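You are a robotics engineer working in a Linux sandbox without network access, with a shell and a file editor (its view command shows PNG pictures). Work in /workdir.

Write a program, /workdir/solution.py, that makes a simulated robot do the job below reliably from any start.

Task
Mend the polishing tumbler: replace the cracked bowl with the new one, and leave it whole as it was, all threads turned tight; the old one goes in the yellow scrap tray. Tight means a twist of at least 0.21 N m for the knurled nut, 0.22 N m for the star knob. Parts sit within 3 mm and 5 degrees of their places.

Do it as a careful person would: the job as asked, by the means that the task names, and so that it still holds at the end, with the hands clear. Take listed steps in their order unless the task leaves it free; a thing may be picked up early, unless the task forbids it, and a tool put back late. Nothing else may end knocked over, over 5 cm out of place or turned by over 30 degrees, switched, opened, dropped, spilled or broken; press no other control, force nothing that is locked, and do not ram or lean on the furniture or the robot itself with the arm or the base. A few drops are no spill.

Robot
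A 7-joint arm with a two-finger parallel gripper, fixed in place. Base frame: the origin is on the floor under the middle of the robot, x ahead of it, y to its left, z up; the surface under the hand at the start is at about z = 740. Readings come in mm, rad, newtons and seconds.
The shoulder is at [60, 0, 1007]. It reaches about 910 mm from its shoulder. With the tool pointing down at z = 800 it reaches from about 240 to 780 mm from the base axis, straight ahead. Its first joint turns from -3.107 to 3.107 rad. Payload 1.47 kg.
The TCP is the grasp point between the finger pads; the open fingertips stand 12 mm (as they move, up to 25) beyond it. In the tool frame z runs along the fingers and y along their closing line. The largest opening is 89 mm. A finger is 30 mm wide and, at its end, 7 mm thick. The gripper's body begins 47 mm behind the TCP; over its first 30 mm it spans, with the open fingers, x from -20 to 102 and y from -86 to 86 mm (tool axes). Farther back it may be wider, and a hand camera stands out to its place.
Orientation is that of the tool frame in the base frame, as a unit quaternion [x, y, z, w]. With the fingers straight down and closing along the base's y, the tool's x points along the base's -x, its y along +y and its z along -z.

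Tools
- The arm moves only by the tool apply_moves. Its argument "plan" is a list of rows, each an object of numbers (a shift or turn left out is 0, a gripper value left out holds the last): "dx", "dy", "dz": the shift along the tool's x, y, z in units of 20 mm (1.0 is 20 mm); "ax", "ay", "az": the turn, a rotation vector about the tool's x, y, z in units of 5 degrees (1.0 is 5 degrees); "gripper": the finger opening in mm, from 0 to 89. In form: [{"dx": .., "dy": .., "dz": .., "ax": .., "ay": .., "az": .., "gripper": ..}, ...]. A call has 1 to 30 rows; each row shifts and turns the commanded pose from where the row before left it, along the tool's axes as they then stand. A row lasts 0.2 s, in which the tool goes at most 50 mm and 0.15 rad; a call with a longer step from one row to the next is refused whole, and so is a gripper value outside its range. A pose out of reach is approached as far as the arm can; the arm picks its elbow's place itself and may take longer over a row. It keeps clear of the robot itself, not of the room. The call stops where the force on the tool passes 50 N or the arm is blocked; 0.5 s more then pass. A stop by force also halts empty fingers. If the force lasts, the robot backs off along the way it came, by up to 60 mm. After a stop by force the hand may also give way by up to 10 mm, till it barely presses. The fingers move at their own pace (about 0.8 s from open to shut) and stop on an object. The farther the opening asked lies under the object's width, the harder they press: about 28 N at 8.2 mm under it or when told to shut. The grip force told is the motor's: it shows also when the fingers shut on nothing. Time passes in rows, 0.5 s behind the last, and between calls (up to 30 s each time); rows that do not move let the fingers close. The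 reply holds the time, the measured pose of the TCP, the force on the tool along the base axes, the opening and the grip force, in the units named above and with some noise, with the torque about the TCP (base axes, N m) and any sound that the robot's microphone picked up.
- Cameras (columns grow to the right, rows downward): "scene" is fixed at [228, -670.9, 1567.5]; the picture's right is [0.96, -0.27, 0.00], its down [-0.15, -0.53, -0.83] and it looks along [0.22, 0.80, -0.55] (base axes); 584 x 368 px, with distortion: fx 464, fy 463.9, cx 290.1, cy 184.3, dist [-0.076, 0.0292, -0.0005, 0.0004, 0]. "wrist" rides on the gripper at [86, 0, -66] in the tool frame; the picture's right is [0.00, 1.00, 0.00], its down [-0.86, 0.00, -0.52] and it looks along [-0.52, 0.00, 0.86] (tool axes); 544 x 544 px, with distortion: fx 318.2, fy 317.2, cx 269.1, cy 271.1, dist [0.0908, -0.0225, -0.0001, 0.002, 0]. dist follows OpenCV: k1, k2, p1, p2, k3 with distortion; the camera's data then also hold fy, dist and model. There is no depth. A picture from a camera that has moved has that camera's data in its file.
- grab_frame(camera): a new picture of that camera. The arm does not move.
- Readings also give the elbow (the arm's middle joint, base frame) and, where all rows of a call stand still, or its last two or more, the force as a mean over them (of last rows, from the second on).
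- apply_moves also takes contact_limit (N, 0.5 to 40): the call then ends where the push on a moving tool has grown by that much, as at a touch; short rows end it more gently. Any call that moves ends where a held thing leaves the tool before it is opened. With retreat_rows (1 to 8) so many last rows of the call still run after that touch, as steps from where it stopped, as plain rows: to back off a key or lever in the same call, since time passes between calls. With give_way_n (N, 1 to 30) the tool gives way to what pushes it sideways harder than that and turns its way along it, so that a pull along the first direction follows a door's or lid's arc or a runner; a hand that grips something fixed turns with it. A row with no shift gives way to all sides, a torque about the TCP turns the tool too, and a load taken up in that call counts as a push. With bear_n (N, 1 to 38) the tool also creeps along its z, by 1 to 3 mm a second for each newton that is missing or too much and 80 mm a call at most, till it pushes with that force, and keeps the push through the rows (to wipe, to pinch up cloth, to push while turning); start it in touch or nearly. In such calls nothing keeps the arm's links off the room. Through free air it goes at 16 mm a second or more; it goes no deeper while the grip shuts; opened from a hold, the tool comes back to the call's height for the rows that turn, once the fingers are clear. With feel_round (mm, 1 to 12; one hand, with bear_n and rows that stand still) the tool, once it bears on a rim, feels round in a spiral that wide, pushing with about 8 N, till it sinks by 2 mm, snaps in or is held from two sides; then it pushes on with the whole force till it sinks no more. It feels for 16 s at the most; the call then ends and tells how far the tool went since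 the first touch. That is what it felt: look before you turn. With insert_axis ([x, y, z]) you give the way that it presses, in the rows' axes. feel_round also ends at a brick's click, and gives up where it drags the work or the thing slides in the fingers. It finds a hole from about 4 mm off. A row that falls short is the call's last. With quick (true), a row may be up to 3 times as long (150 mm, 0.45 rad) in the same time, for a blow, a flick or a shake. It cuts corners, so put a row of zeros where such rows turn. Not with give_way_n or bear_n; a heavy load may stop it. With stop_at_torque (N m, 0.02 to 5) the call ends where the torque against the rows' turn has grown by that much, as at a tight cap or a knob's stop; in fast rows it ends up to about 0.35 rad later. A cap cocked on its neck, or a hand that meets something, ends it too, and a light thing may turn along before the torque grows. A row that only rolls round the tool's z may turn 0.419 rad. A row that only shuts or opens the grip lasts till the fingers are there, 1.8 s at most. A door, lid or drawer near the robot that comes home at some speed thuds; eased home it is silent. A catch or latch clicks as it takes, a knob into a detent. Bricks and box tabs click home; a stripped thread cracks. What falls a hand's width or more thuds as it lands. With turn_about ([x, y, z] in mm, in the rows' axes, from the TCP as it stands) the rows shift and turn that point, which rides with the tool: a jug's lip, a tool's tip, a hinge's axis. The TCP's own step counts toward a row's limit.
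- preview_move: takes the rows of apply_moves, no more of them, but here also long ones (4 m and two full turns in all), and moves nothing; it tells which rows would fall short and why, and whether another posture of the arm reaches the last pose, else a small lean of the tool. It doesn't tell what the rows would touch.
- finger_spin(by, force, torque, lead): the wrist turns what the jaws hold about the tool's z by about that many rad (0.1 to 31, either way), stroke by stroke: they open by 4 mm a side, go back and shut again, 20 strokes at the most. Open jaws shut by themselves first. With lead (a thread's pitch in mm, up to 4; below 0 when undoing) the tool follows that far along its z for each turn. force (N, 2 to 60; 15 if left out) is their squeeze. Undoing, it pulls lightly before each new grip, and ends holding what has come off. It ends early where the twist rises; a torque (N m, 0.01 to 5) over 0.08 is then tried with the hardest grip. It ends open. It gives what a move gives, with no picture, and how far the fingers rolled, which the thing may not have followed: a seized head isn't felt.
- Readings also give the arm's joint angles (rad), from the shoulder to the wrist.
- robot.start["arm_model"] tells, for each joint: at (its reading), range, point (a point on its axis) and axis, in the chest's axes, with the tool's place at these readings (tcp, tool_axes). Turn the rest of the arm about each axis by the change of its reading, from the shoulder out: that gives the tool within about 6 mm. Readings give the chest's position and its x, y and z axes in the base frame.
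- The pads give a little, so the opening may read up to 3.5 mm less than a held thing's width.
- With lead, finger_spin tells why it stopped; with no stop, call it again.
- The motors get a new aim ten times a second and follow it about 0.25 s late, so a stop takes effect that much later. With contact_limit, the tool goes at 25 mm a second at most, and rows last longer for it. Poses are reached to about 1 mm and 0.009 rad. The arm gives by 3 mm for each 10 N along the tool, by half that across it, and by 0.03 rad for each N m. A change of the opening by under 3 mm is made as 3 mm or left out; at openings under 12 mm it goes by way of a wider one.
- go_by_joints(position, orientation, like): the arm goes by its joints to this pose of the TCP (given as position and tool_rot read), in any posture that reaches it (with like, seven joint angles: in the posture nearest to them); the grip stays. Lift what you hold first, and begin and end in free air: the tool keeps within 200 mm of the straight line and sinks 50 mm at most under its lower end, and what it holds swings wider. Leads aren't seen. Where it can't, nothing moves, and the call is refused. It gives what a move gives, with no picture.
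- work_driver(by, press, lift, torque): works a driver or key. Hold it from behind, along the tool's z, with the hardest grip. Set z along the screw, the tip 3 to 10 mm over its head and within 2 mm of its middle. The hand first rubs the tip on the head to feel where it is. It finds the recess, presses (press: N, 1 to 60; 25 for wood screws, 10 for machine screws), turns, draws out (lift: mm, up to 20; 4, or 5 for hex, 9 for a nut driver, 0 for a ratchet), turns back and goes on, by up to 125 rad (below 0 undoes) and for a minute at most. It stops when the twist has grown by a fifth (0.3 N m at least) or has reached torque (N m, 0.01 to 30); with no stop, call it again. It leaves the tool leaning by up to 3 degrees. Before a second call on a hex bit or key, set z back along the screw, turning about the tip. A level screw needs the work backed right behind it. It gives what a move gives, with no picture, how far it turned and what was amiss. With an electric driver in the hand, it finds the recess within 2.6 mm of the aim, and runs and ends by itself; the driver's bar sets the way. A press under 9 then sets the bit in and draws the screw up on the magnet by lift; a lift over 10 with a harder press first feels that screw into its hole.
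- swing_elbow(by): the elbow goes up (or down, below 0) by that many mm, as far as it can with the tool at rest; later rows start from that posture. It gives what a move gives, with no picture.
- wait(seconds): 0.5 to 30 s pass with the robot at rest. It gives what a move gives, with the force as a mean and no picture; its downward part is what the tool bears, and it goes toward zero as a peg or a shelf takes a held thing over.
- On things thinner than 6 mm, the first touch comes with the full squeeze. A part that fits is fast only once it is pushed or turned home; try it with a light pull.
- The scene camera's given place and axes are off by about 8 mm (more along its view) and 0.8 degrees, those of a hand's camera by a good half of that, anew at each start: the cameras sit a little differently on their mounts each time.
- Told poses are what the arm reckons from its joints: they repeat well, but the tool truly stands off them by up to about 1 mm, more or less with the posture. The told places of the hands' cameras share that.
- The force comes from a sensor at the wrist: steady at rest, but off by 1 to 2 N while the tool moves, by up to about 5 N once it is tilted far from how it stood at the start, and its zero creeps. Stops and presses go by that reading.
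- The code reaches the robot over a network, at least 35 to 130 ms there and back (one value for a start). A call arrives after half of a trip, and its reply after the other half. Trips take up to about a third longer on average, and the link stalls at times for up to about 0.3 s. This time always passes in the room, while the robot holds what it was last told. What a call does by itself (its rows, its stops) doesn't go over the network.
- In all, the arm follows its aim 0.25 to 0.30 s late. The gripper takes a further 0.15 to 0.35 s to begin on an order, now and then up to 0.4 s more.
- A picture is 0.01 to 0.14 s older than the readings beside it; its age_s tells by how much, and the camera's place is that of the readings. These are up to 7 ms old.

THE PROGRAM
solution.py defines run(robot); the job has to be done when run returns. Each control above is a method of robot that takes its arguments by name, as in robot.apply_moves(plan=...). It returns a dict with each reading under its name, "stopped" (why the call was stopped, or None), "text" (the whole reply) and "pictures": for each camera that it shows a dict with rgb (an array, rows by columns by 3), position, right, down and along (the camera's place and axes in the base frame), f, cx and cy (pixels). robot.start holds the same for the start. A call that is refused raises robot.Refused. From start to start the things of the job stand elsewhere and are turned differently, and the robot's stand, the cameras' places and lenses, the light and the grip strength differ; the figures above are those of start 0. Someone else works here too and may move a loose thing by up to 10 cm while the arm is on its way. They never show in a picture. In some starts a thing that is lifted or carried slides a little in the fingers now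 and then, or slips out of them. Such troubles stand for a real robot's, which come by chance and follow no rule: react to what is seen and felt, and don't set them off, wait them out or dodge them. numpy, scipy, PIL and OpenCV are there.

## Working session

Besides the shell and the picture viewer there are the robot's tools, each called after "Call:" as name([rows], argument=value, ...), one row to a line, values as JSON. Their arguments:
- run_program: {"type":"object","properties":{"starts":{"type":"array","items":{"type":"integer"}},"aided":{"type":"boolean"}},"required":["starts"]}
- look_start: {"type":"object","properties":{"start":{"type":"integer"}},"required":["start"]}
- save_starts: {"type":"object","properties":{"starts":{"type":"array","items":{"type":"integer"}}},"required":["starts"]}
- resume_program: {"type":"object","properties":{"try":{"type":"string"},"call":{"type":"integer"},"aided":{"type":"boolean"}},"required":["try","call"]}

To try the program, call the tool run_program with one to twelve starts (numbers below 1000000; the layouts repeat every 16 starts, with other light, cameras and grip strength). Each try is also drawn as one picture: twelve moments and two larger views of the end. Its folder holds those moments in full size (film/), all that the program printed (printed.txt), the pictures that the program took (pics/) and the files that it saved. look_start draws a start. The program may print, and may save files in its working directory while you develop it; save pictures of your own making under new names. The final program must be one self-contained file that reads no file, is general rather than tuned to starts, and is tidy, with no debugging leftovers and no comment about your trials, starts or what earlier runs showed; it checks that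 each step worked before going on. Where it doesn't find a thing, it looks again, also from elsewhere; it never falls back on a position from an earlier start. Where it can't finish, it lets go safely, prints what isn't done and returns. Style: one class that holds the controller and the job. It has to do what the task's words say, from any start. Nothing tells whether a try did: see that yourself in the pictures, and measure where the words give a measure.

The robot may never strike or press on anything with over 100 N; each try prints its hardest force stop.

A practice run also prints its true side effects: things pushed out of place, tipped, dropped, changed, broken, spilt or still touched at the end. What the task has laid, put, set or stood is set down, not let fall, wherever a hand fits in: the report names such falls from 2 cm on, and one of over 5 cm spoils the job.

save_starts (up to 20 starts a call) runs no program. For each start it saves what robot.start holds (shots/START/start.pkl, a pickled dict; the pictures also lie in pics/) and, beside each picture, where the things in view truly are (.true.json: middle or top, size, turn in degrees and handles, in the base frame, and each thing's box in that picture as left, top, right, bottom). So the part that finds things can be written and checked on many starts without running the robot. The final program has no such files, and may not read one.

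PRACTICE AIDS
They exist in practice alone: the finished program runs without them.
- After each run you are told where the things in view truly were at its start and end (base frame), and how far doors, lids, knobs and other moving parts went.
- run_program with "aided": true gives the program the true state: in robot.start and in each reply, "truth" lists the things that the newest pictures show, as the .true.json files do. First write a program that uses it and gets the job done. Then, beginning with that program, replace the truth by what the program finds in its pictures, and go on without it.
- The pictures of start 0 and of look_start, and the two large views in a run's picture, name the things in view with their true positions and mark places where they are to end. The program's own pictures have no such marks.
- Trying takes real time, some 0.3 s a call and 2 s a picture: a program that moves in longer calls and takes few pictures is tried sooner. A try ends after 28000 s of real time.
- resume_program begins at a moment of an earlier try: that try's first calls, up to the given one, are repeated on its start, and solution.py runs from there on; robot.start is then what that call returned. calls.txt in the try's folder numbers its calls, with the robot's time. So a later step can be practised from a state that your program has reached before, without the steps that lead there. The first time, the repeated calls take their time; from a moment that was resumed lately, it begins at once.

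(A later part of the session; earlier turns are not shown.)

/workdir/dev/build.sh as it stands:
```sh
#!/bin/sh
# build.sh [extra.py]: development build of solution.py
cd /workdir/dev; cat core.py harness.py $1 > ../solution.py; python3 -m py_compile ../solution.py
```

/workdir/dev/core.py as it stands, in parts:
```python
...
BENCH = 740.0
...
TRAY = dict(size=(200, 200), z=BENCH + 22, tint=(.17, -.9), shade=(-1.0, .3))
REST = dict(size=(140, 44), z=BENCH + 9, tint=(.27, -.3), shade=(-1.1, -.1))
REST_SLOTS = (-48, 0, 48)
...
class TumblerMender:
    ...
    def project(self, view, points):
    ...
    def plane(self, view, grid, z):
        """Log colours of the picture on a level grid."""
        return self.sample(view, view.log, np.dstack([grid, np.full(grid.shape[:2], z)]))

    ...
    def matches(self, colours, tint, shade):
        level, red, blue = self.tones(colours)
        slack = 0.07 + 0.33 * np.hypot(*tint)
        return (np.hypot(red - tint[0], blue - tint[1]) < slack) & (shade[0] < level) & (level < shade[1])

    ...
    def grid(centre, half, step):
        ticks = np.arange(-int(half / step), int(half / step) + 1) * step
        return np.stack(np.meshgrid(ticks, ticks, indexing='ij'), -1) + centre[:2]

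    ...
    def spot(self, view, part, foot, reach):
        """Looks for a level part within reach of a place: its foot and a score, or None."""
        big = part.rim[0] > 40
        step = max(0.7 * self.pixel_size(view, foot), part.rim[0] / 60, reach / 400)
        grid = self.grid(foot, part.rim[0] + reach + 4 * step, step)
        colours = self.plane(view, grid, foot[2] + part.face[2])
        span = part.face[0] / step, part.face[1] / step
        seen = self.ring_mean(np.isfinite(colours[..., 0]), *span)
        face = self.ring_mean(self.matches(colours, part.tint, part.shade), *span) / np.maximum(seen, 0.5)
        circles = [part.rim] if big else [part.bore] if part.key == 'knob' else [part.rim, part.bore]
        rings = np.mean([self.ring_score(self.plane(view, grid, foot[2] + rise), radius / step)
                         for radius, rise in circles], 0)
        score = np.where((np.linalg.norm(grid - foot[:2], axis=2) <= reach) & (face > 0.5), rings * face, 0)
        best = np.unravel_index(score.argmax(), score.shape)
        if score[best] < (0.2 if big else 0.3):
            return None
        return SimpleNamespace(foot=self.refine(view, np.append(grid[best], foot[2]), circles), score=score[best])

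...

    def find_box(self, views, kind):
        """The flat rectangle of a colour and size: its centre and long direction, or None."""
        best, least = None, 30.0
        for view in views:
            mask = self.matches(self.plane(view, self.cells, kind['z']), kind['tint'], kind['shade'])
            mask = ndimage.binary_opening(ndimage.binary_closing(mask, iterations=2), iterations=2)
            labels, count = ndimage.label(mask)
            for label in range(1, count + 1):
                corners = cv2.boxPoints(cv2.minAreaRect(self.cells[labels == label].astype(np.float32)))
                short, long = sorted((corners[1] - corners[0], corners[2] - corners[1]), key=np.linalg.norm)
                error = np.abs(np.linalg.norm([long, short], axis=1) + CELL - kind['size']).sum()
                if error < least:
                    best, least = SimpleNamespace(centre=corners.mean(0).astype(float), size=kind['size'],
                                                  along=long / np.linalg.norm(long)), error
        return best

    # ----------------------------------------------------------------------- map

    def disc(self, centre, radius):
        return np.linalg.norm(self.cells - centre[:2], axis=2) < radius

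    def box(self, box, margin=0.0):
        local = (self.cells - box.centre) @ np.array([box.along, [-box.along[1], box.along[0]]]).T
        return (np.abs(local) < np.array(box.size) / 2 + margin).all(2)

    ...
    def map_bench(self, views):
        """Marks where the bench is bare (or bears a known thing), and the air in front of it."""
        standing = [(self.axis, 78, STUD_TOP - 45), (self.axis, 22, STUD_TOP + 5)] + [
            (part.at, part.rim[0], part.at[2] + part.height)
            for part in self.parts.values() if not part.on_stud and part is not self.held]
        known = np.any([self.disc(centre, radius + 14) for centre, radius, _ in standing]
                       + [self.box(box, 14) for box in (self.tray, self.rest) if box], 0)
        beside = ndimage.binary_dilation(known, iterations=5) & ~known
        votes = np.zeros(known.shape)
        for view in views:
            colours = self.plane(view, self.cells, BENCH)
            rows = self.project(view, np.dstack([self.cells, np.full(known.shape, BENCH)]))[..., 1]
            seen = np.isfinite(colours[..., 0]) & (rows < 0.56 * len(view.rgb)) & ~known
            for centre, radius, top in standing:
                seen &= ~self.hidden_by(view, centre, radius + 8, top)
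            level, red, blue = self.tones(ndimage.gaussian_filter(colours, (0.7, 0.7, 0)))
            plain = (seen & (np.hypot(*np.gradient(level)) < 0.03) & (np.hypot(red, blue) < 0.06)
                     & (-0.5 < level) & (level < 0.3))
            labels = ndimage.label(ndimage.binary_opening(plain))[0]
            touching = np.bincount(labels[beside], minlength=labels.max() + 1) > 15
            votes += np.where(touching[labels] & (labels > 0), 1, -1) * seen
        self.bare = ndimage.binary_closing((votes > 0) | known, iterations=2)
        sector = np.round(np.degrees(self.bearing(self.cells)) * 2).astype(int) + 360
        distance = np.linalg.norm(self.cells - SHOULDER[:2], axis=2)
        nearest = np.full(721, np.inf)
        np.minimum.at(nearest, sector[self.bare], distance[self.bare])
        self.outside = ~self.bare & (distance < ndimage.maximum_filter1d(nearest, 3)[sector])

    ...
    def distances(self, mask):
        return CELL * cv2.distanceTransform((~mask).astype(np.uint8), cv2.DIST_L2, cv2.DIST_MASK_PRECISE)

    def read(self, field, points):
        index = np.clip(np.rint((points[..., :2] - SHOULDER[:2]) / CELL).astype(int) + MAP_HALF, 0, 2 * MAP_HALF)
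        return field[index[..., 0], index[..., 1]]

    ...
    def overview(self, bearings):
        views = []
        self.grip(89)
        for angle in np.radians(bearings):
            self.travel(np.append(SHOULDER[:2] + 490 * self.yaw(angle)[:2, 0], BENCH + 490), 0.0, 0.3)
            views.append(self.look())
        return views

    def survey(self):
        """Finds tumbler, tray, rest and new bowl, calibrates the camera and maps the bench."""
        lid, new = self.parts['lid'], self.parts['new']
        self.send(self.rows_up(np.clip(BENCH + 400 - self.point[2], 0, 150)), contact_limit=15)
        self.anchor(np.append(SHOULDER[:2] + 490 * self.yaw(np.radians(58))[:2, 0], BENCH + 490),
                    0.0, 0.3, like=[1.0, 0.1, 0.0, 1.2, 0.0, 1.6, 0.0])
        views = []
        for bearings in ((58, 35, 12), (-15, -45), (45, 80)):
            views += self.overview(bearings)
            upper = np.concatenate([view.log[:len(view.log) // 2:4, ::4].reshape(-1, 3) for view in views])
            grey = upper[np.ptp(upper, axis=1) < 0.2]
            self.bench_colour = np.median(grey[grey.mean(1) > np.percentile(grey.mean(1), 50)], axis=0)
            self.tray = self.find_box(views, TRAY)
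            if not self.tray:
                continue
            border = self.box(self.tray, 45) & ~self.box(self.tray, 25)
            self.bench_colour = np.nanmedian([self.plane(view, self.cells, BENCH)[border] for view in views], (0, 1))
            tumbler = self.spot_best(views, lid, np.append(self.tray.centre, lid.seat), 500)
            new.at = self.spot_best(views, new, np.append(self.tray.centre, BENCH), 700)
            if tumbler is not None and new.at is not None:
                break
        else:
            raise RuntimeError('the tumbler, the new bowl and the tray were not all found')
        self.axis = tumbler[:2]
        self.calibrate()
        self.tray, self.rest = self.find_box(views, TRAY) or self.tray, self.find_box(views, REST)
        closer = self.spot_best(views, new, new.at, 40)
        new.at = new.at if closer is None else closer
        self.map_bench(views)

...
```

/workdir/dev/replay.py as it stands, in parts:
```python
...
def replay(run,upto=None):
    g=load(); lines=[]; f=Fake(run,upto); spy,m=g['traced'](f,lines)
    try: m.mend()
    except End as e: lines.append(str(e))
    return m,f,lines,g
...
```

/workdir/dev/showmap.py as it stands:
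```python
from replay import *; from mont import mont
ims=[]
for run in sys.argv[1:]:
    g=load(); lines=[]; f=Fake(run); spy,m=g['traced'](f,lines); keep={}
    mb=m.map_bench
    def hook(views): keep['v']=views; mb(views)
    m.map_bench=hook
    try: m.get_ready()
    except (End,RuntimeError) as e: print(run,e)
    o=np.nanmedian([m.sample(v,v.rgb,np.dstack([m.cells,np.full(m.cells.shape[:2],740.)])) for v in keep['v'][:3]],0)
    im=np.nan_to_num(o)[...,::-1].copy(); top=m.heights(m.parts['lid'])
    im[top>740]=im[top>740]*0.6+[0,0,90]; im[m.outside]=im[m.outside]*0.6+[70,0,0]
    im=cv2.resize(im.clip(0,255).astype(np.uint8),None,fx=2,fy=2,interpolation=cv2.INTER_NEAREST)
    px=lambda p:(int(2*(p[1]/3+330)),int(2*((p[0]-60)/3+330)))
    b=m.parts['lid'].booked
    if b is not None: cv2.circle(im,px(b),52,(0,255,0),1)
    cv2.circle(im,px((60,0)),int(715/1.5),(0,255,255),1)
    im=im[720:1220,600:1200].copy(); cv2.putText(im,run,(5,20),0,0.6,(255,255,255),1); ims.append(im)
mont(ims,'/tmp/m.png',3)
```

View /tmp/m.png

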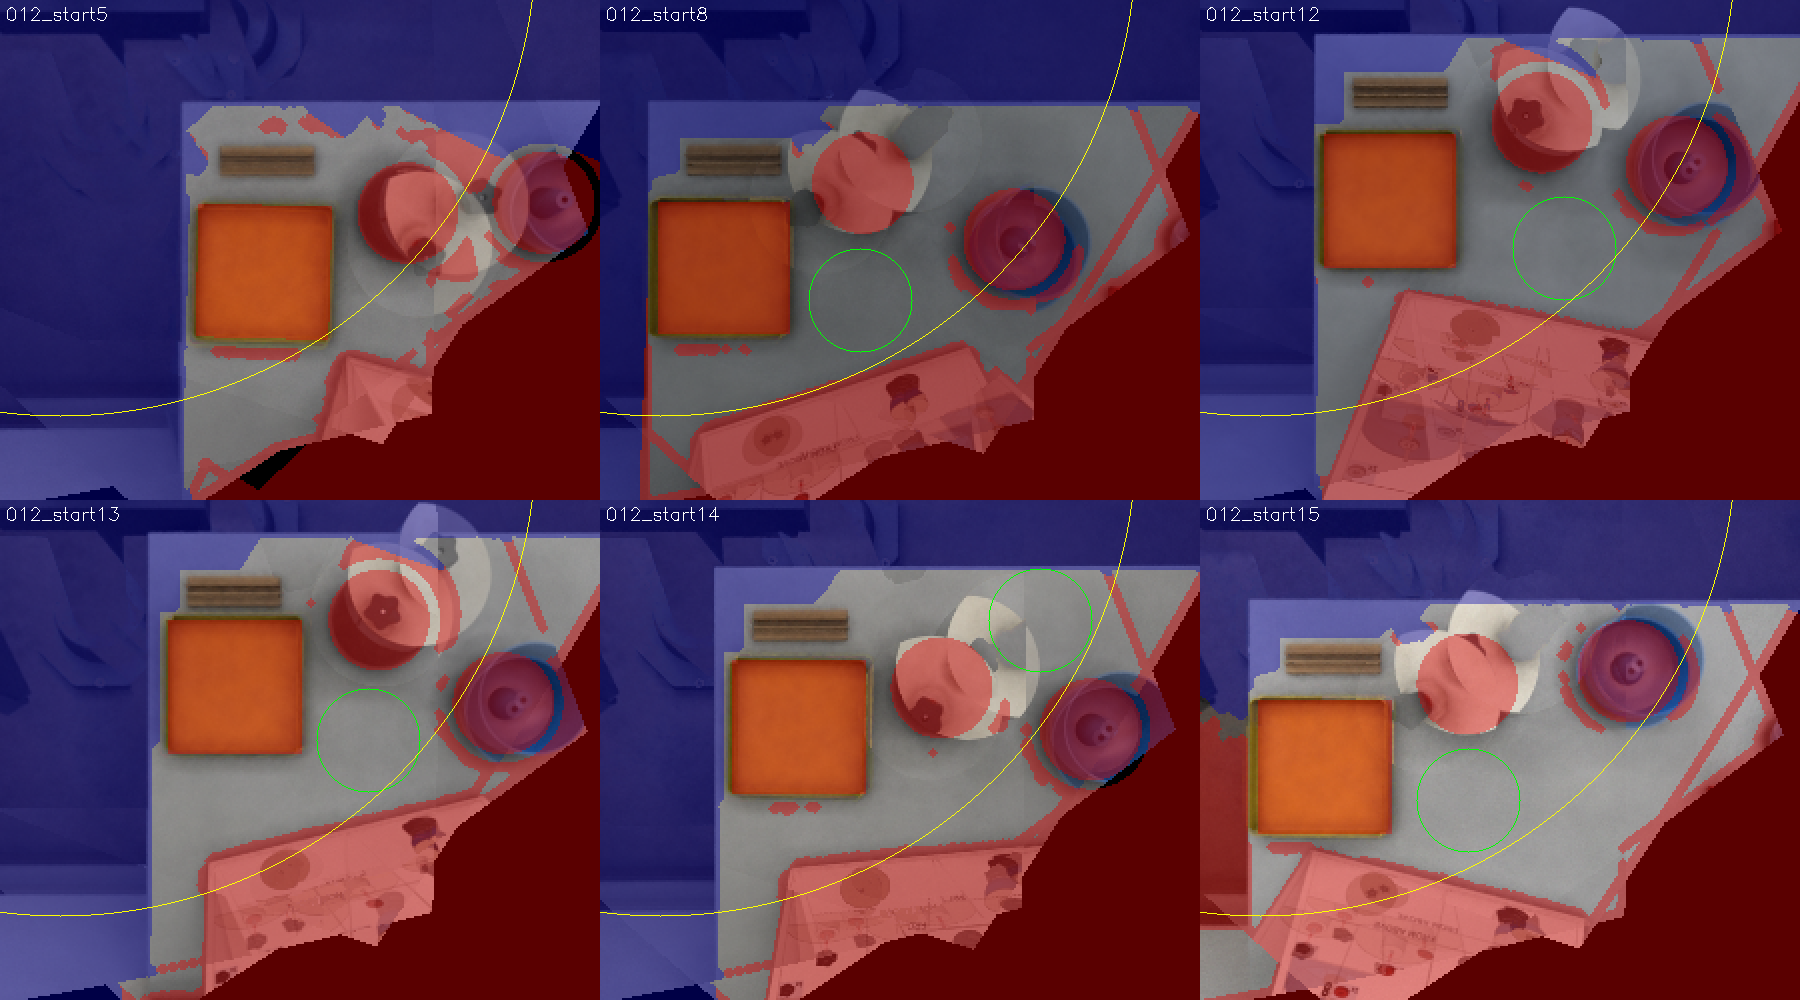

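View /tmp/m2.png

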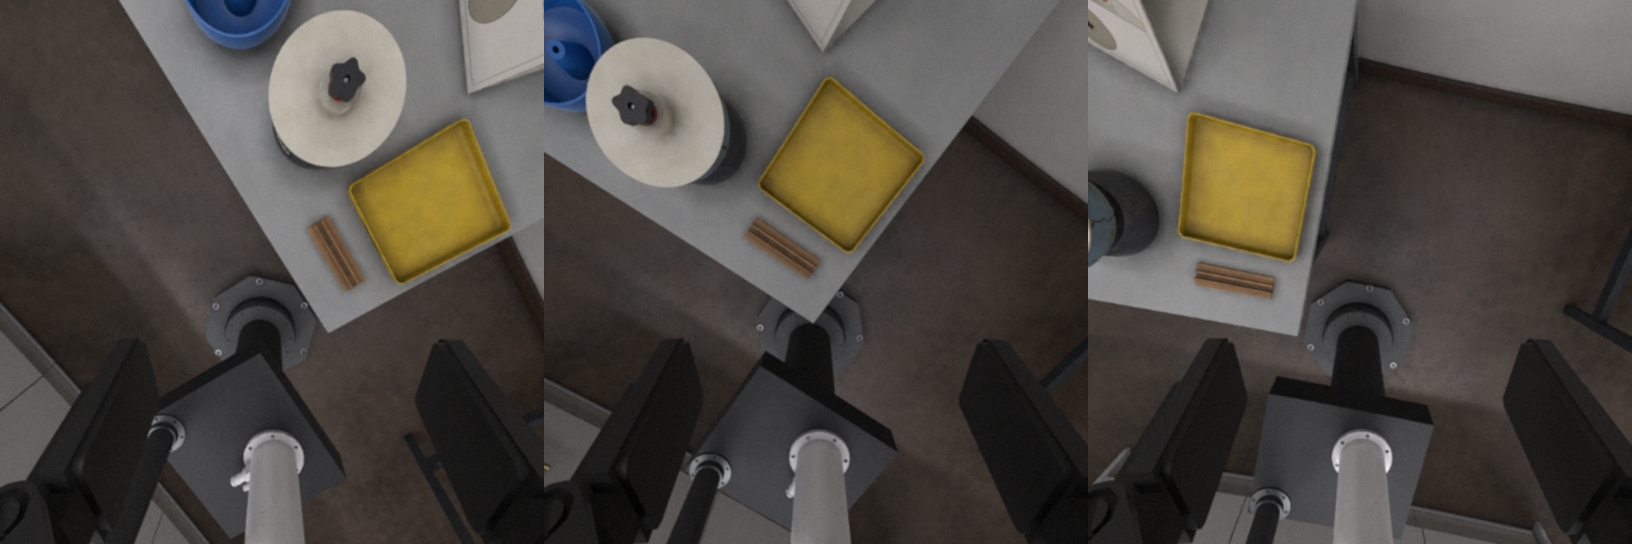

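```bash
cd /workdir/dev; python3 - <<'E'
s=open('core.py').read()
def rep(a,b,n=1):
    global s
    assert s.count(a)>=1,a
    s=s.replace(a,b) if n==0 else s.replace(a,b,n)
rep("""            rows = self.project(view, np.dstack([self.cells, np.full(known.shape, BENCH)]))[..., 1]
            seen = np.isfinite(colours[..., 0]) & (rows < 0.56 * len(view.rgb)) & ~known
""","""            pixels = self.project(view, np.dstack([self.cells, np.full(known.shape, BENCH)])) / len(view.rgb)
            past_fingers = pixels[..., 1] < np.where(np.abs(pixels[..., 0] - 0.5) < 0.16, 0.85, 0.57)
            seen = ndimage.binary_erosion(np.isfinite(colours[..., 0]), iterations=6) & past_fingers & ~known
""")
rep("""            plain = (seen & (np.hypot(*np.gradient(level)) < 0.03) & (np.hypot(red, blue) < 0.06)
                     & (-0.5 < level) & (level < 0.3))
""","""            even = (np.hypot(*np.gradient(level)) < 0.03) & (-0.5 < level) & (level < 0.3)
            plain = seen & (np.hypot(red, blue) < 0.06) & (even | beside & (-0.6 < level) & (level < 0))
""")
rep("self.box(box, 14) for box in (self.tray, self.rest) if box], 0)","self.box(box, 10) for box in (self.tray, self.rest) if box], 0)")
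rep("self.disc(centre, radius + 14)","self.disc(centre, radius + 10)")
rep("beside = ndimage.binary_dilation(known, iterations=5) & ~known","beside = (self.distances(known) < 20) & ~known")
rep("BENCH + 490), 0.0, 0.3)","BENCH + 490), 0.0, 0.45)")
rep("np.radians(58))[:2, 0], BENCH + 490),\n                    0.0, 0.3,","np.radians(64))[:2, 0], BENCH + 490),\n                    0.0, 0.45,")
rep("((58, 35, 12), (-15, -45), (45, 80))","((64, 38, 12), (-15, -45), (50, 85))")
a=s.index("    def find_box"); b=s.index("    # ----------------------------------------------------------------------- map")
s=s[:a]+'''    def boxes(self, view, kind, grid):
        """Rectangles of a colour on a grid, each with how far its size is from the right one."""
        step = grid[1, 0, 0] - grid[0, 0, 0]
        mask = self.matches(self.plane(view, grid, kind['z']), kind['tint'], kind['shade'])
        passes = int(round(6 / step))
        labels, count = ndimage.label(ndimage.binary_opening(
            ndimage.binary_closing(mask, iterations=passes), iterations=passes))
        for label in range(1, count + 1):
            corners = cv2.boxPoints(cv2.minAreaRect(grid[labels == label].astype(np.float32))).astype(float)
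            short, long = sorted((corners[1] - corners[0], corners[2] - corners[1]), key=np.linalg.norm)
            error = np.abs(np.linalg.norm([long, short], axis=1) + step - kind['size']).sum()
            if error < 25:
                yield SimpleNamespace(centre=corners.mean(0), along=long / np.linalg.norm(long),
                                      size=kind['size'], error=error)

    def find_box(self, views, kind):
        """The tray or the rest, as the view from most nearly above shows it, or None."""
        finds = [(box.error + 0.1 * np.linalg.norm(box.centre - view.place[:2]), box, view)
                 for view in views for box in self.boxes(view, kind, self.cells)]
        if not finds:
            return None
        _, box, view = min(finds, key=lambda find: find[0])
        return next(self.boxes(view, kind, self.grid(box.centre, 160, 1.0)), box)

'''+s[b:]
rep("circles = [part.rim] if big else [part.bore] if part.key == 'knob' else [part.rim, part.bore]","""circles = [part.bore] if part.key == 'knob' else [part.rim] if big else [part.rim, part.bore]
        if part.bowl:
            circles.append((part.rim[0] - part.width, part.height))""")
rep("z=BENCH + 9,","z=BENCH + 6,")
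open('core.py','w').write(s)
E
./build.sh; python3 -W ignore showmap.py 012_start5 012_start8 012_start12 012_start13 012_start14 012_start15 >/dev/null; python3 -W ignore - <<'E'
from replay import *
for k in (8,12,13,14,15):
    m,f,l,g=replay(f'012_start{k}',24); print(k,m.rest.centre.round(1),m.rest.along.round(2),m.tray.centre.round(1),m.parts['new'].at.round(1))
E
```

```text
Stopped: a move was stopped: the arm fell short. Not done: take off the star knob, take off the fibre washer, take off the lid, take off the knurled nut, take off the steel washer, take off the rubber cushion, scrap the cracked bowl, fit the new bowl, fit the rubber cushion, fit the steel washer, fit the knurled nut, fit the lid, fit the fibre washer, fit the star knob.Traceback (most recent call last):
  File "/workdir/dev/showmap.py", line 10, in <module>
    o=np.nanmedian([m.sample(v,v.rgb,np.dstack([m.cells,np.full(m.cells.shape[:2],740.)])) for v in keep['v'][:3]],0)
                                                                                                    ~~~~^^^^^
KeyError: 'v'
Traceback (most recent call last):
  File "<stdin>", line 3, in <module>
AttributeError: 'NoneType' object has no attribute 'centre'
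```

Call:
run_program(starts=[0,1,2,3,4,5,6,7,8,9,10,11], aided=true)

```text
start 0: the program ran to its end; ended at 679 s after 294 calls; force stops 0; side effects: none; picture: runs/013_start0/film.png
truly, at the start (base frame, mm): tumbler base middle [509.0, 336.0, 843.0], turned -91.0 degrees; new bowl middle [489.0, 541.0, 775.0], turned -52.0 degrees; tumbler lid middle [509.0, 336.0, 907.0], turned -91.0 degrees; red fibre washer middle [509.0, 336.0, 928.0], turned -91.0 degrees; star knob middle [509.0, 336.0, 941.0], turned -91.0 degrees; cracked bowl middle [509.0, 336.0, 860.0], turned -91.0 degrees; yellow scrap tray top [560.0, 126.0, 744.0], turned 92.0 degrees; ribbed washer rest middle [388.0, 110.0, 746.0], turned -90.0 degrees
truly, at the end (base frame, mm): tumbler base middle [509.0, 335.0, 843.0], turned -92.0 degrees; new bowl middle [508.0, 336.0, 860.0], turned -150.0 degrees; tumbler lid middle [509.0, 335.0, 907.0], turned 63.0 degrees; red fibre washer middle [509.0, 335.0, 928.0], turned -67.0 degrees; star knob middle [509.0, 335.0, 941.0], turned 1.0 degrees; cracked bowl middle [561.0, 124.0, 779.0], turned -31.0 degrees; yellow scrap tray top [560.0, 126.0, 744.0], turned 92.0 degrees; tumbler leaflet middle [799.0, 307.0, 873.0], turned -86.0 degrees; yellow scrap tray middle [560.0, 126.0, 752.0], turned -88.0 degrees; ribbed washer rest middle [388.0, 110.0, 746.0], turned -90.0 degrees
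The tumbler is mended.
t 679.0 calls 294

start 1: the program ran to its end; ended at 412 s after 193 calls; force stops 0; side effects: none; picture: runs/013_start1/film.png
truly, at the start (base frame, mm): tumbler base middle [635.0, 314.0, 843.0], turned -122.0 degrees; new bowl middle [478.0, 546.0, 775.0], turned -110.0 degrees; tumbler lid middle [635.0, 314.0, 907.0], turned -122.0 degrees; red fibre washer middle [635.0, 314.0, 928.0], turned -122.0 degrees; star knob middle [635.0, 314.0, 941.0], turned -122.0 degrees; cracked bowl middle [635.0, 314.0, 860.0], turned -122.0 degrees; yellow scrap tray top [598.0, 95.0, 744.0], turned 90.0 degrees
truly, at the end (base frame, mm): tumbler base middle [634.0, 316.0, 843.0], turned -121.0 degrees; new bowl middle [633.0, 316.0, 860.0], turned 140.0 degrees; rubber cushion middle [440.0, 113.0, 757.0], turned -66.0 degrees; thick steel washer middle [439.0, 162.0, 755.0], turned -127.0 degrees; tumbler lid middle [458.0, 326.0, 758.0], turned -111.0 degrees; red fibre washer middle [441.0, 65.0, 756.0], turned -140.0 degrees; knurled nut middle [765.0, 56.0, 748.0], turned 176.0 degrees; star knob middle [607.0, 453.0, 750.0], turned -75.0 degrees; cracked bowl middle [598.0, 100.0, 779.0], turned -59.0 degrees; yellow scrap tray top [598.0, 95.0, 744.0], turned 90.0 degrees; yellow scrap tray middle [598.0, 95.0, 752.0], turned -90.0 degrees; ribbed washer rest middle [438.0, 110.0, 746.0], turned -90.0 degrees; tumbler leaflet middle [883.0, 342.0, 873.0], turned -91.0 degrees
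the rubber cushion was missed; looking for it again
Stopped: the new bowl does not go on the stud. Not done: fit the new bowl, fit the rubber cushion, fit the steel washer, fit the knurled nut, fit the lid, fit the fibre washer, fit the star knob.
t 411.6 calls 193

start 2: the program ran to its end; ended at 250 s after 96 calls; force stops 0; side effects: none; picture: runs/013_start2/film.png
truly, at the start (base frame, mm): tumbler base middle [482.0, 486.0, 843.0], turned -91.0 degrees; new bowl middle [441.0, 677.0, 775.0], turned -95.0 degrees; tumbler lid middle [482.0, 486.0, 907.0], turned -91.0 degrees; red fibre washer middle [482.0, 486.0, 928.0], turned -91.0 degrees; star knob middle [482.0, 486.0, 941.0], turned -91.0 degrees; cracked bowl middle [482.0, 486.0, 860.0], turned -91.0 degrees; ribbed washer rest middle [388.0, 260.0, 746.0], turned -90.0 degrees
truly, at the end (base frame, mm): tumbler base middle [481.0, 486.0, 843.0], turned -91.0 degrees; new bowl middle [441.0, 677.0, 775.0], turned -95.0 degrees; rubber cushion middle [481.0, 486.0, 875.0], turned -91.0 degrees; thick steel washer middle [481.0, 486.0, 881.0], turned -91.0 degrees; tumbler lid middle [737.0, 193.0, 758.0], turned -124.0 degrees; red fibre washer middle [388.0, 260.0, 756.0], turned -100.0 degrees; knurled nut middle [481.0, 486.0, 899.0], turned 12.0 degrees; star knob middle [630.0, 403.0, 750.0], turned -86.0 degrees; cracked bowl middle [481.0, 486.0, 860.0], turned -91.0 degrees; yellow scrap tray top [541.0, 258.0, 744.0], turned 83.0 degrees; yellow scrap tray middle [541.0, 258.0, 752.0], turned -97.0 degrees; ribbed washer rest middle [388.0, 260.0, 746.0], turned -90.0 degrees; tumbler leaflet middle [839.0, 500.0, 873.0], turned -99.0 degrees
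Stopped: the knurled nut is stuck on the stud. Not done: take off the knurled nut, take off the steel washer, take off the rubber cushion, scrap the cracked bowl, fit the new bowl, fit the rubber cushion, fit the steel washer, fit the knurled nut, fit the lid, fit the fibre washer, fit the star knob.
t 249.8 calls 96

start 3: the program ran to its end; ended at 753 s after 309 calls; force stops 0; side effects: none; picture: runs/013_start3/film.png
truly, at the start (base frame, mm): tumbler base middle [368.0, 365.0, 843.0], turned -108.0 degrees; new bowl middle [345.0, 557.0, 775.0], turned -88.0 degrees; tumbler lid middle [368.0, 365.0, 907.0], turned -108.0 degrees; red fibre washer middle [368.0, 365.0, 928.0], turned -108.0 degrees; star knob middle [368.0, 365.0, 941.0], turned -108.0 degrees; cracked bowl middle [368.0, 365.0, 860.0], turned -108.0 degrees; yellow scrap tray top [505.0, 155.0, 744.0], turned 91.0 degrees; ribbed washer rest middle [338.0, 160.0, 746.0], turned -90.0 degrees
truly, at the end (base frame, mm): tumbler base middle [368.0, 365.0, 843.0], turned -107.0 degrees; new bowl middle [368.0, 366.0, 860.0], turned 174.0 degrees; tumbler lid middle [368.0, 366.0, 907.0], turned -109.0 degrees; red fibre washer middle [368.0, 365.0, 928.0], turned -143.0 degrees; star knob middle [368.0, 365.0, 943.0], turned 165.0 degrees; cracked bowl middle [504.0, 158.0, 779.0], turned -57.0 degrees; ribbed washer rest middle [338.0, 160.0, 746.0], turned -90.0 degrees; yellow scrap tray middle [505.0, 155.0, 752.0], turned -89.0 degrees
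the rubber cushion slipped from the fingers; looking for it again
Stopped: the star knob does not tighten. Not done: fit the star knob.
t 753.4 calls 309

start 4: the program ran to its end; ended at 48 s after 20 calls; force stops 0; side effects: none; picture: runs/013_start4/film.png
truly, at the start (base frame, mm): tumbler base middle [489.0, 317.0, 843.0], turned -71.0 degrees; new bowl middle [500.0, 550.0, 775.0], turned -80.0 degrees; tumbler lid middle [489.0, 317.0, 907.0], turned -71.0 degrees; red fibre washer middle [489.0, 317.0, 928.0], turned -71.0 degrees; star knob middle [489.0, 317.0, 941.0], turned -71.0 degrees; cracked bowl middle [489.0, 317.0, 860.0], turned -71.0 degrees; yellow scrap tray top [580.0, 108.0, 744.0], turned 90.0 degrees; ribbed washer rest middle [438.0, 110.0, 746.0], turned -90.0 degrees; yellow scrap tray middle [580.0, 108.0, 752.0], turned -90.0 degrees
truly, at the end (base frame, mm): tumbler base middle [489.0, 317.0, 843.0], turned -71.0 degrees; new bowl middle [500.0, 550.0, 775.0], turned -80.0 degrees; tumbler lid middle [489.0, 317.0, 907.0], turned -71.0 degrees; red fibre washer middle [489.0, 317.0, 928.0], turned -71.0 degrees; star knob middle [489.0, 317.0, 941.0], turned -71.0 degrees; cracked bowl middle [489.0, 317.0, 860.0], turned -71.0 degrees
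Stopped: the tumbler, the new bowl and the tray were not all found. Not done: take off the star knob, take off the fibre washer, take off the lid, take off the knurled nut, take off the steel washer, take off the rubber cushion, scrap the cracked bowl, fit the new bowl, fit the rubber cushion, fit the steel washer, fit the knurled nut, fit the lid, fit the fibre washer, fit the star knob.
t 48.4 calls 20

start 5: the program ran to its end; ended at 133 s after 45 calls; force stops 0; side effects: none; picture: runs/013_start5/film.png
truly, at the start (base frame, mm): tumbler base middle [467.0, 520.0, 843.0], turned -106.0 degrees; new bowl middle [451.0, 723.0, 775.0], turned -78.0 degrees; tumbler lid middle [467.0, 520.0, 907.0], turned -106.0 degrees; red fibre washer middle [467.0, 520.0, 928.0], turned -106.0 degrees; star knob middle [467.0, 520.0, 941.0], turned -106.0 degrees; cracked bowl middle [467.0, 520.0, 860.0], turned -106.0 degrees; yellow scrap tray top [552.0, 305.0, 744.0], turned 88.0 degrees
truly, at the end (base frame, mm): 
Stopped: a move was stopped: the arm fell short. Not done: take off the star knob, take off the fibre washer, take off the lid, take off the knurled nut, take off the steel washer, take off the rubber cushion, scrap the cracked bowl, fit the new bowl, fit the rubber cushion, fit the steel washer, fit the knurled nut, fit the lid, fit the fibre washer, fit the star knob.
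t 133.2 calls 45

start 6: the program ran to its end; ended at 714 s after 294 calls; force stops 0; side effects: none; picture: runs/013_start6/film.png
truly, at the start (base frame, mm): tumbler base middle [486.0, 372.0, 843.0], turned -89.0 degrees; new bowl middle [444.0, 569.0, 775.0], turned -90.0 degrees; tumbler lid middle [486.0, 372.0, 907.0], turned -89.0 degrees; red fibre washer middle [486.0, 372.0, 928.0], turned -89.0 degrees; star knob middle [486.0, 372.0, 941.0], turned -89.0 degrees; cracked bowl middle [486.0, 372.0, 860.0], turned -89.0 degrees; yellow scrap tray top [535.0, 166.0, 744.0], turned 92.0 degrees; ribbed washer rest middle [338.0, 160.0, 746.0], turned -90.0 degrees; yellow scrap tray middle [535.0, 166.0, 752.0], turned -88.0 degrees
truly, at the end (base frame, mm): tumbler base middle [486.0, 372.0, 843.0], turned -89.0 degrees; new bowl middle [486.0, 373.0, 860.0], turned 169.0 degrees; tumbler lid middle [486.0, 373.0, 907.0], turned -58.0 degrees; red fibre washer middle [485.0, 373.0, 928.0], turned -91.0 degrees; star knob middle [486.0, 372.0, 941.0], turned -2.0 degrees; cracked bowl middle [535.0, 168.0, 779.0], turned -27.0 degrees; yellow scrap tray top [535.0, 166.0, 744.0], turned 92.0 degrees; yellow scrap tray middle [535.0, 166.0, 752.0], turned -88.0 degrees; tumbler leaflet middle [784.0, 438.0, 873.0], turned -85.0 degrees; ribbed washer rest middle [338.0, 160.0, 746.0], turned -90.0 degrees
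The tumbler is mended.
t 713.7 calls 294

start 7: the program ran to its end; ended at 265 s after 97 calls; force stops 0; side effects: none; picture: runs/013_start7/film.png
truly, at the start (base frame, mm): tumbler base middle [419.0, 422.0, 843.0], turned -113.0 degrees; new bowl middle [371.0, 622.0, 775.0], turned -81.0 degrees; tumbler lid middle [419.0, 422.0, 907.0], turned -113.0 degrees; red fibre washer middle [419.0, 422.0, 928.0], turned -113.0 degrees; star knob middle [419.0, 422.0, 941.0], turned -113.0 degrees; cracked bowl middle [419.0, 422.0, 860.0], turned -113.0 degrees; yellow scrap tray top [498.0, 195.0, 744.0], turned 90.0 degrees; ribbed washer rest middle [338.0, 210.0, 746.0], turned -90.0 degrees; yellow scrap tray middle [498.0, 195.0, 752.0], turned -90.0 degrees
truly, at the end (base frame, mm): tumbler base middle [418.0, 422.0, 843.0], turned -113.0 degrees; new bowl middle [371.0, 622.0, 775.0], turned -81.0 degrees; rubber cushion middle [418.0, 421.0, 875.0], turned -113.0 degrees; thick steel washer middle [418.0, 421.0, 881.0], turned -113.0 degrees; tumbler lid middle [575.0, 380.0, 758.0], turned 147.0 degrees; red fibre washer middle [339.0, 162.0, 756.0], turned -134.0 degrees; knurled nut middle [485.0, 568.0, 748.0], turned 144.0 degrees; star knob middle [521.0, 523.0, 750.0], turned -136.0 degrees; cracked bowl middle [418.0, 421.0, 860.0], turned -114.0 degrees; yellow scrap tray top [498.0, 195.0, 744.0], turned 90.0 degrees; bore cleaner bottle middle [572.0, 824.0, 790.0], turned -90.0 degrees; tumbler leaflet middle [766.0, 392.0, 873.0], turned -79.0 degrees; yellow scrap tray middle [498.0, 195.0, 752.0], turned -90.0 degrees; grease pot middle [646.0, 856.0, 772.0], turned -90.0 degrees; small oil bottle middle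 [570.0, 900.0, 785.0], turned -90.0 degrees; ribbed washer rest middle [338.0, 210.0, 746.0], turned -90.0 degrees
Stopped: a move was stopped: the arm fell short. Not done: take off the knurled nut, take off the steel washer, take off the rubber cushion, scrap the cracked bowl, fit the new bowl, fit the rubber cushion, fit the steel washer, fit the knurled nut, fit the lid, fit the fibre washer, fit the star knob.
t 265.2 calls 97

start 8: the program ran to its end; ended at 134 s after 45 calls; force stops 0; side effects: none; picture: runs/013_start8/film.png
truly, at the start (base frame, mm): tumbler base middle [422.0, 303.0, 843.0], turned -108.0 degrees; new bowl middle [510.0, 531.0, 775.0], turned -91.0 degrees; tumbler lid middle [422.0, 303.0, 907.0], turned -108.0 degrees; red fibre washer middle [422.0, 303.0, 928.0], turned -108.0 degrees; star knob middle [422.0, 303.0, 941.0], turned -108.0 degrees; cracked bowl middle [422.0, 303.0, 860.0], turned -108.0 degrees; yellow scrap tray top [548.0, 95.0, 744.0], turned 90.0 degrees; ribbed washer rest middle [388.0, 110.0, 746.0], turned -90.0 degrees; yellow scrap tray middle [548.0, 95.0, 752.0], turned -90.0 degrees
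truly, at the end (base frame, mm): tumbler base middle [422.0, 303.0, 843.0], turned -108.0 degrees; new bowl middle [510.0, 531.0, 775.0], turned -91.0 degrees; tumbler lid middle [422.0, 303.0, 907.0], turned -108.0 degrees; red fibre washer middle [422.0, 303.0, 928.0], turned -108.0 degrees; star knob middle [534.0, 396.0, 750.0], turned 172.0 degrees; cracked bowl middle [422.0, 303.0, 860.0], turned -108.0 degrees; tumbler leaflet middle [822.0, 290.0, 873.0], turned -72.0 degrees; yellow scrap tray middle [548.0, 95.0, 752.0], turned -90.0 degrees; bore cleaner bottle middle [622.0, 724.0, 790.0], turned -90.0 degrees; ribbed washer rest middle [388.0, 110.0, 746.0], turned -90.0 degrees
Stopped: a move was stopped: the arm fell short. Not done: take off the star knob, take off the fibre washer, take off the lid, take off the knurled nut, take off the steel washer, take off the rubber cushion, scrap the cracked bowl, fit the new bowl, fit the rubber cushion, fit the steel washer, fit the knurled nut, fit the lid, fit the fibre washer, fit the star knob.
t 133.9 calls 45

start 9: the program ran to its end; ended at 744 s after 319 calls; force stops 0; side effects: none; picture: runs/013_start9/film.png
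truly, at the start (base frame, mm): tumbler base middle [517.0, 417.0, 843.0], turned -108.0 degrees; new bowl middle [424.0, 630.0, 775.0], turned -121.0 degrees; tumbler lid middle [517.0, 417.0, 907.0], turned -108.0 degrees; red fibre washer middle [517.0, 417.0, 928.0], turned -108.0 degrees; star knob middle [517.0, 417.0, 941.0], turned -108.0 degrees; cracked bowl middle [517.0, 417.0, 860.0], turned -108.0 degrees; yellow scrap tray top [517.0, 202.0, 744.0], turned 90.0 degrees; yellow scrap tray middle [517.0, 202.0, 752.0], turned -90.0 degrees
truly, at the end (base frame, mm): tumbler base middle [517.0, 417.0, 843.0], turned -109.0 degrees; new bowl middle [517.0, 418.0, 860.0], turned -70.0 degrees; tumbler lid middle [518.0, 418.0, 907.0], turned -108.0 degrees; red fibre washer middle [518.0, 418.0, 928.0], turned -134.0 degrees; star knob middle [517.0, 417.0, 941.0], turned 17.0 degrees; cracked bowl middle [517.0, 204.0, 779.0], turned -44.0 degrees; yellow scrap tray top [517.0, 202.0, 744.0], turned 90.0 degrees; tumbler leaflet middle [783.0, 350.0, 873.0], turned -91.0 degrees; yellow scrap tray middle [517.0, 202.0, 752.0], turned -90.0 degrees; ribbed washer rest middle [338.0, 210.0, 746.0], turned -90.0 degrees
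The tumbler is mended.
t 743.7 calls 319

start 10: the program ran to its end; ended at 253 s after 96 calls; force stops 0; side effects: none; picture: runs/013_start10/film.png
truly, at the start (base frame, mm): tumbler base middle [458.0, 453.0, 843.0], turned -88.0 degrees; new bowl middle [502.0, 686.0, 775.0], turned -76.0 degrees; tumbler lid middle [458.0, 453.0, 907.0], turned -88.0 degrees; red fibre washer middle [458.0, 453.0, 928.0], turned -88.0 degrees; star knob middle [458.0, 453.0, 941.0], turned -88.0 degrees; cracked bowl middle [458.0, 453.0, 860.0], turned -88.0 degrees; yellow scrap tray top [537.0, 254.0, 744.0], turned 93.0 degrees; ribbed washer rest middle [388.0, 260.0, 746.0], turned -90.0 degrees; yellow scrap tray middle [537.0, 254.0, 752.0], turned -87.0 degrees
truly, at the end (base frame, mm): tumbler base middle [458.0, 453.0, 843.0], turned -88.0 degrees; new bowl middle [502.0, 686.0, 775.0], turned -76.0 degrees; rubber cushion middle [458.0, 453.0, 875.0], turned -88.0 degrees; thick steel washer middle [458.0, 453.0, 881.0], turned -88.0 degrees; tumbler lid middle [632.0, 458.0, 758.0], turned -98.0 degrees; red fibre washer middle [392.0, 215.0, 756.0], turned -103.0 degrees; knurled nut middle [458.0, 453.0, 899.0], turned 0.0 degrees; star knob middle [378.0, 585.0, 750.0], turned -24.0 degrees; cracked bowl middle [458.0, 453.0, 860.0], turned -88.0 degrees; yellow scrap tray top [537.0, 254.0, 744.0], turned 93.0 degrees; ribbed washer rest middle [388.0, 260.0, 746.0], turned -90.0 degrees; yellow scrap tray middle [537.0, 254.0, 752.0], turned -87.0 degrees; tumbler leaflet middle [848.0, 448.0, 873.0], turned -86.0 degrees
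Stopped: the knurled nut is stuck on the stud. Not done: take off the knurled nut, take off the steel washer, take off the rubber cushion, scrap the cracked bowl, fit the new bowl, fit the rubber cushion, fit the steel washer, fit the knurled nut, fit the lid, fit the fibre washer, fit the star knob.
t 253.4 calls 96

start 11: the program ran to its end; ended at 137 s after 45 calls; force stops 0; side effects: none; picture: runs/013_start11/film.png
truly, at the start (base frame, mm): tumbler base middle [361.0, 514.0, 843.0], turned -52.0 degrees; new bowl middle [481.0, 738.0, 775.0], turned -75.0 degrees; tumbler lid middle [361.0, 514.0, 907.0], turned -52.0 degrees; red fibre washer middle [361.0, 514.0, 928.0], turned -52.0 degrees; star knob middle [361.0, 514.0, 941.0], turned -52.0 degrees; cracked bowl middle [361.0, 514.0, 860.0], turned -52.0 degrees; yellow scrap tray top [498.0, 295.0, 744.0], turned 90.0 degrees
truly, at the end (base frame, mm): tumbler base middle [361.0, 514.0, 843.0], turned -52.0 degrees; new bowl middle [481.0, 738.0, 775.0], turned -75.0 degrees; tumbler lid middle [361.0, 514.0, 907.0], turned -52.0 degrees; red fibre washer middle [361.0, 514.0, 928.0], turned -52.0 degrees; star knob middle [643.0, 332.0, 750.0], turned -134.0 degrees; cracked bowl middle [361.0, 514.0, 860.0], turned -52.0 degrees; yellow scrap tray top [498.0, 295.0, 744.0], turned 90.0 degrees; yellow scrap tray middle [498.0, 295.0, 752.0], turned -90.0 degrees; tumbler leaflet middle [771.0, 589.0, 873.0], turned -76.0 degrees; ribbed washer rest middle [338.0, 310.0, 746.0], turned -90.0 degrees
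Stopped: a move was stopped: the arm fell short. Not done: take off the star knob, take off the fibre washer, take off the lid, take off the knurled nut, take off the steel washer, take off the rubber cushion, scrap the cracked bowl, fit the new bowl, fit the rubber cushion, fit the steel washer, fit the knurled nut, fit the lid, fit the fibre washer, fit the star knob.
t 136.6 calls 45
```

```bash
cd /workdir/runs; for k in 5 8 7; do echo "--- $k"; grep -B7 -m1 '^!!' 013_start$k/trace.txt | cut -c1-230; done; for k in 2; do echo "--- $k"; grep -B9 -m1 '^!!' 013_start$k/trace.txt | cut -c1-200; done; echo --- 4; grep -v '^  #' 013_start4/trace.txt | head -8 | cut -c1-160
```

```text
--- 5
  #39 apply27  t106.2 p[467.5, 521.3, 968.3] F[1.0, -2.7, -0.9] Tz0.01 g37.6 j7 -2.147  
  #40 apply1 {'contact_limit': 5.0} t107.2 p[467.1, 521.9, 976.1] F[0.0, -0.5, -0.9] Tz0.0 g37.6 j7 -2.147  
 feel (975.30,5.00) -> False err [-0.16, 0.82, 0.15]
  #41 apply1 {'contact_limit': 8.0} t108.0 p[467.2, 521.5, 981.3] F[0.2, -0.2, -0.8] Tz0.0 g37.6 j7 -2.149  
 feel (980.50,8.00) -> False err [-0.06, 0.42, 0.15]
 choose (knob,arr,([0.0, 0.0, -26.5]),(0.00)) -> {score=58.06 foot=[606.0, 462.0, 740.0] point=[606.0, 462.0, 766.5] roll=1.80 tilt=0.00 offset=[0.0, 0.0, -26.5]} 
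  #42 apply30  t115.0 p[555.6, 457.3, 997.5] F[0.1, -0.2, -0.2] Tz-0.01 g37.6 j7 0.845  
!! lay_aside: RuntimeError('a move was stopped: the arm fell short')
--- 8
  #39 apply27  t102.1 p[423.0, 302.9, 968.4] F[0.0, 0.0, -0.1] Tz0.01 g36.4 j7 -2.196  
  #40 apply1 {'contact_limit': 5.0} t103.0 p[423.1, 303.4, 976.5] F[-0.1, 0.1, -0.2] Tz0.0 g36.4 j7 -2.196  
 feel (975.30,5.00) -> False err [-0.08, 0.75, 0.15]
  #41 apply1 {'contact_limit': 8.0} t103.8 p[422.4, 303.0, 981.3] F[0.0, 0.1, -0.2] Tz0.01 g36.4 j7 -2.197  
 feel (980.50,8.00) -> False err [-0.78, 0.35, -0.25]
 choose (knob,arr,([0.0, 0.0, -26.5]),(0.00)) -> {score=59.70 foot=[558.0, 414.0, 740.0] point=[558.0, 414.0, 766.5] roll=1.80 tilt=0.00 offset=[0.0, 0.0, -26.5]} 
  #42 apply30  t110.7 p[533.4, 395.6, 996.9] F[-0.4, 0.1, 0.1] Tz0.01 g36.4 j7 1.087  
!! lay_aside: RuntimeError('a move was stopped: the arm fell short')
--- 7
  #91 apply27  t239.7 p[419.0, 422.2, 919.6] F[3.0, -1.0, -1.3] Tz0.0 g27.1 j7 -2.182  
  #92 apply1 {'contact_limit': 5.0} t240.8 p[418.7, 422.6, 928.9] F[0.7, 0.3, -0.5] Tz0.01 g27.1 j7 -2.182  
 feel (928.30,5.00) -> False err [-0.32, 0.93, 0.25]
  #93 apply2 {'contact_limit': 8.0} t243.5 p[418.8, 422.2, 980.7] F[0.7, 0.6, -0.2] Tz0.0 g27.1 j7 -2.183  
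 feel (980.50,8.00) -> False err [-0.22, 0.53, -0.15]
 choose (nut,arr,([0.0, 0.0, -26.5]),(0.00)) -> {score=54.30 foot=[486.0, 570.0, 740.0] point=[486.0, 570.0, 766.5] roll=1.20 tilt=0.00 offset=[0.0, 0.0, -26.5]} 
  #94 apply30  t250.6 p[463.8, 541.0, 996.0] F[0.4, 0.2, -0.3] Tz0.01 g27.1 j7 1.119  
!! lay_aside: RuntimeError('a move was stopped: the arm fell short')
--- 2
  #87 apply27  t210.1 p[481.8, 486.0, 914.9] F[4.0, 2.1, -3.6] Tz-0.02 g28.1 j7 -2.128  
  #88 apply27  t217.2 p[481.8, 485.9, 915.7] F[5.6, 3.6, -3.8] Tz-0.03 g27.3 j7 -2.115  
  #89 apply27  t224.8 p[482.3, 486.0, 915.9] F[4.8, 1.5, -4.8] Tz-0.02 g27.5 j7 -2.124  
  #90 apply27  t232.0 p[481.8, 485.9, 916.5] F[4.0, 2.2, -4.0] Tz-0.02 g27.5 j7 -2.114  
  #91 apply27  t239.4 p[480.9, 486.1, 919.3] F[3.7, 0.2, -1.5] Tz0.01 g27.3 j7 -2.119  
  #92 apply1 {'contact_limit': 5.0} t240.3 p[479.9, 485.7, 927.7] F[1.9, 0.7, -1.2] Tz0.0 g27.3 j7 -2.121  
 feel (928.30,5.00) -> False err [-1.09, 0.13, -0.95]
  #93 apply2 {'contact_limit': 8.0} t241.7 p[479.7, 485.9, 937.1] F[0.5, 0.2, -0.4] Tz0.01 g27.3 j7 -2.117 stopped in row 1: the force on the tool changed by as much a 
 feel (980.50,8.00) -> True err [-1.29, 0.33, 0.0]
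!! take_off: RuntimeError('the knurled nut is stuck on the stud')
--- 4
 find_box ((view,view,view),{'size': (200, 200), 'z': 762.0, 'tint': (0.17, -0.9 -> {centre=[583.0, 112.5] along=[0.0, 1.0] size=(200,200) error=7.00} 
 spot (view,lid,[583.0, 112.5, 889.0],500) -> None 
 spot (view,lid,[583.0, 112.5, 889.0],500) -> None 
 spot (view,lid,[583.0, 112.5, 889.0],500) -> None 
 spot (view,new,[583.0, 112.5, 740.0],700) -> {foot=[494.45, 554.04, 740.0] score=0.83} 
 spot (view,new,[583.0, 112.5, 740.0],700) -> {foot=[498.6, 552.21, 740.0] score=0.74} 
 spot (view,new,[583.0, 112.5, 740.0],700) -> {foot=[511.25, 522.83, 740.0] score=0.34} 
 find_box ((view,view,view,view),{'size': (200, 200), 'z': 762.0, 'tint': (0.17, -> {centre=[583.0, 112.5] along=[0.0, 1.0] size=(200,200) error=7.00} 
```

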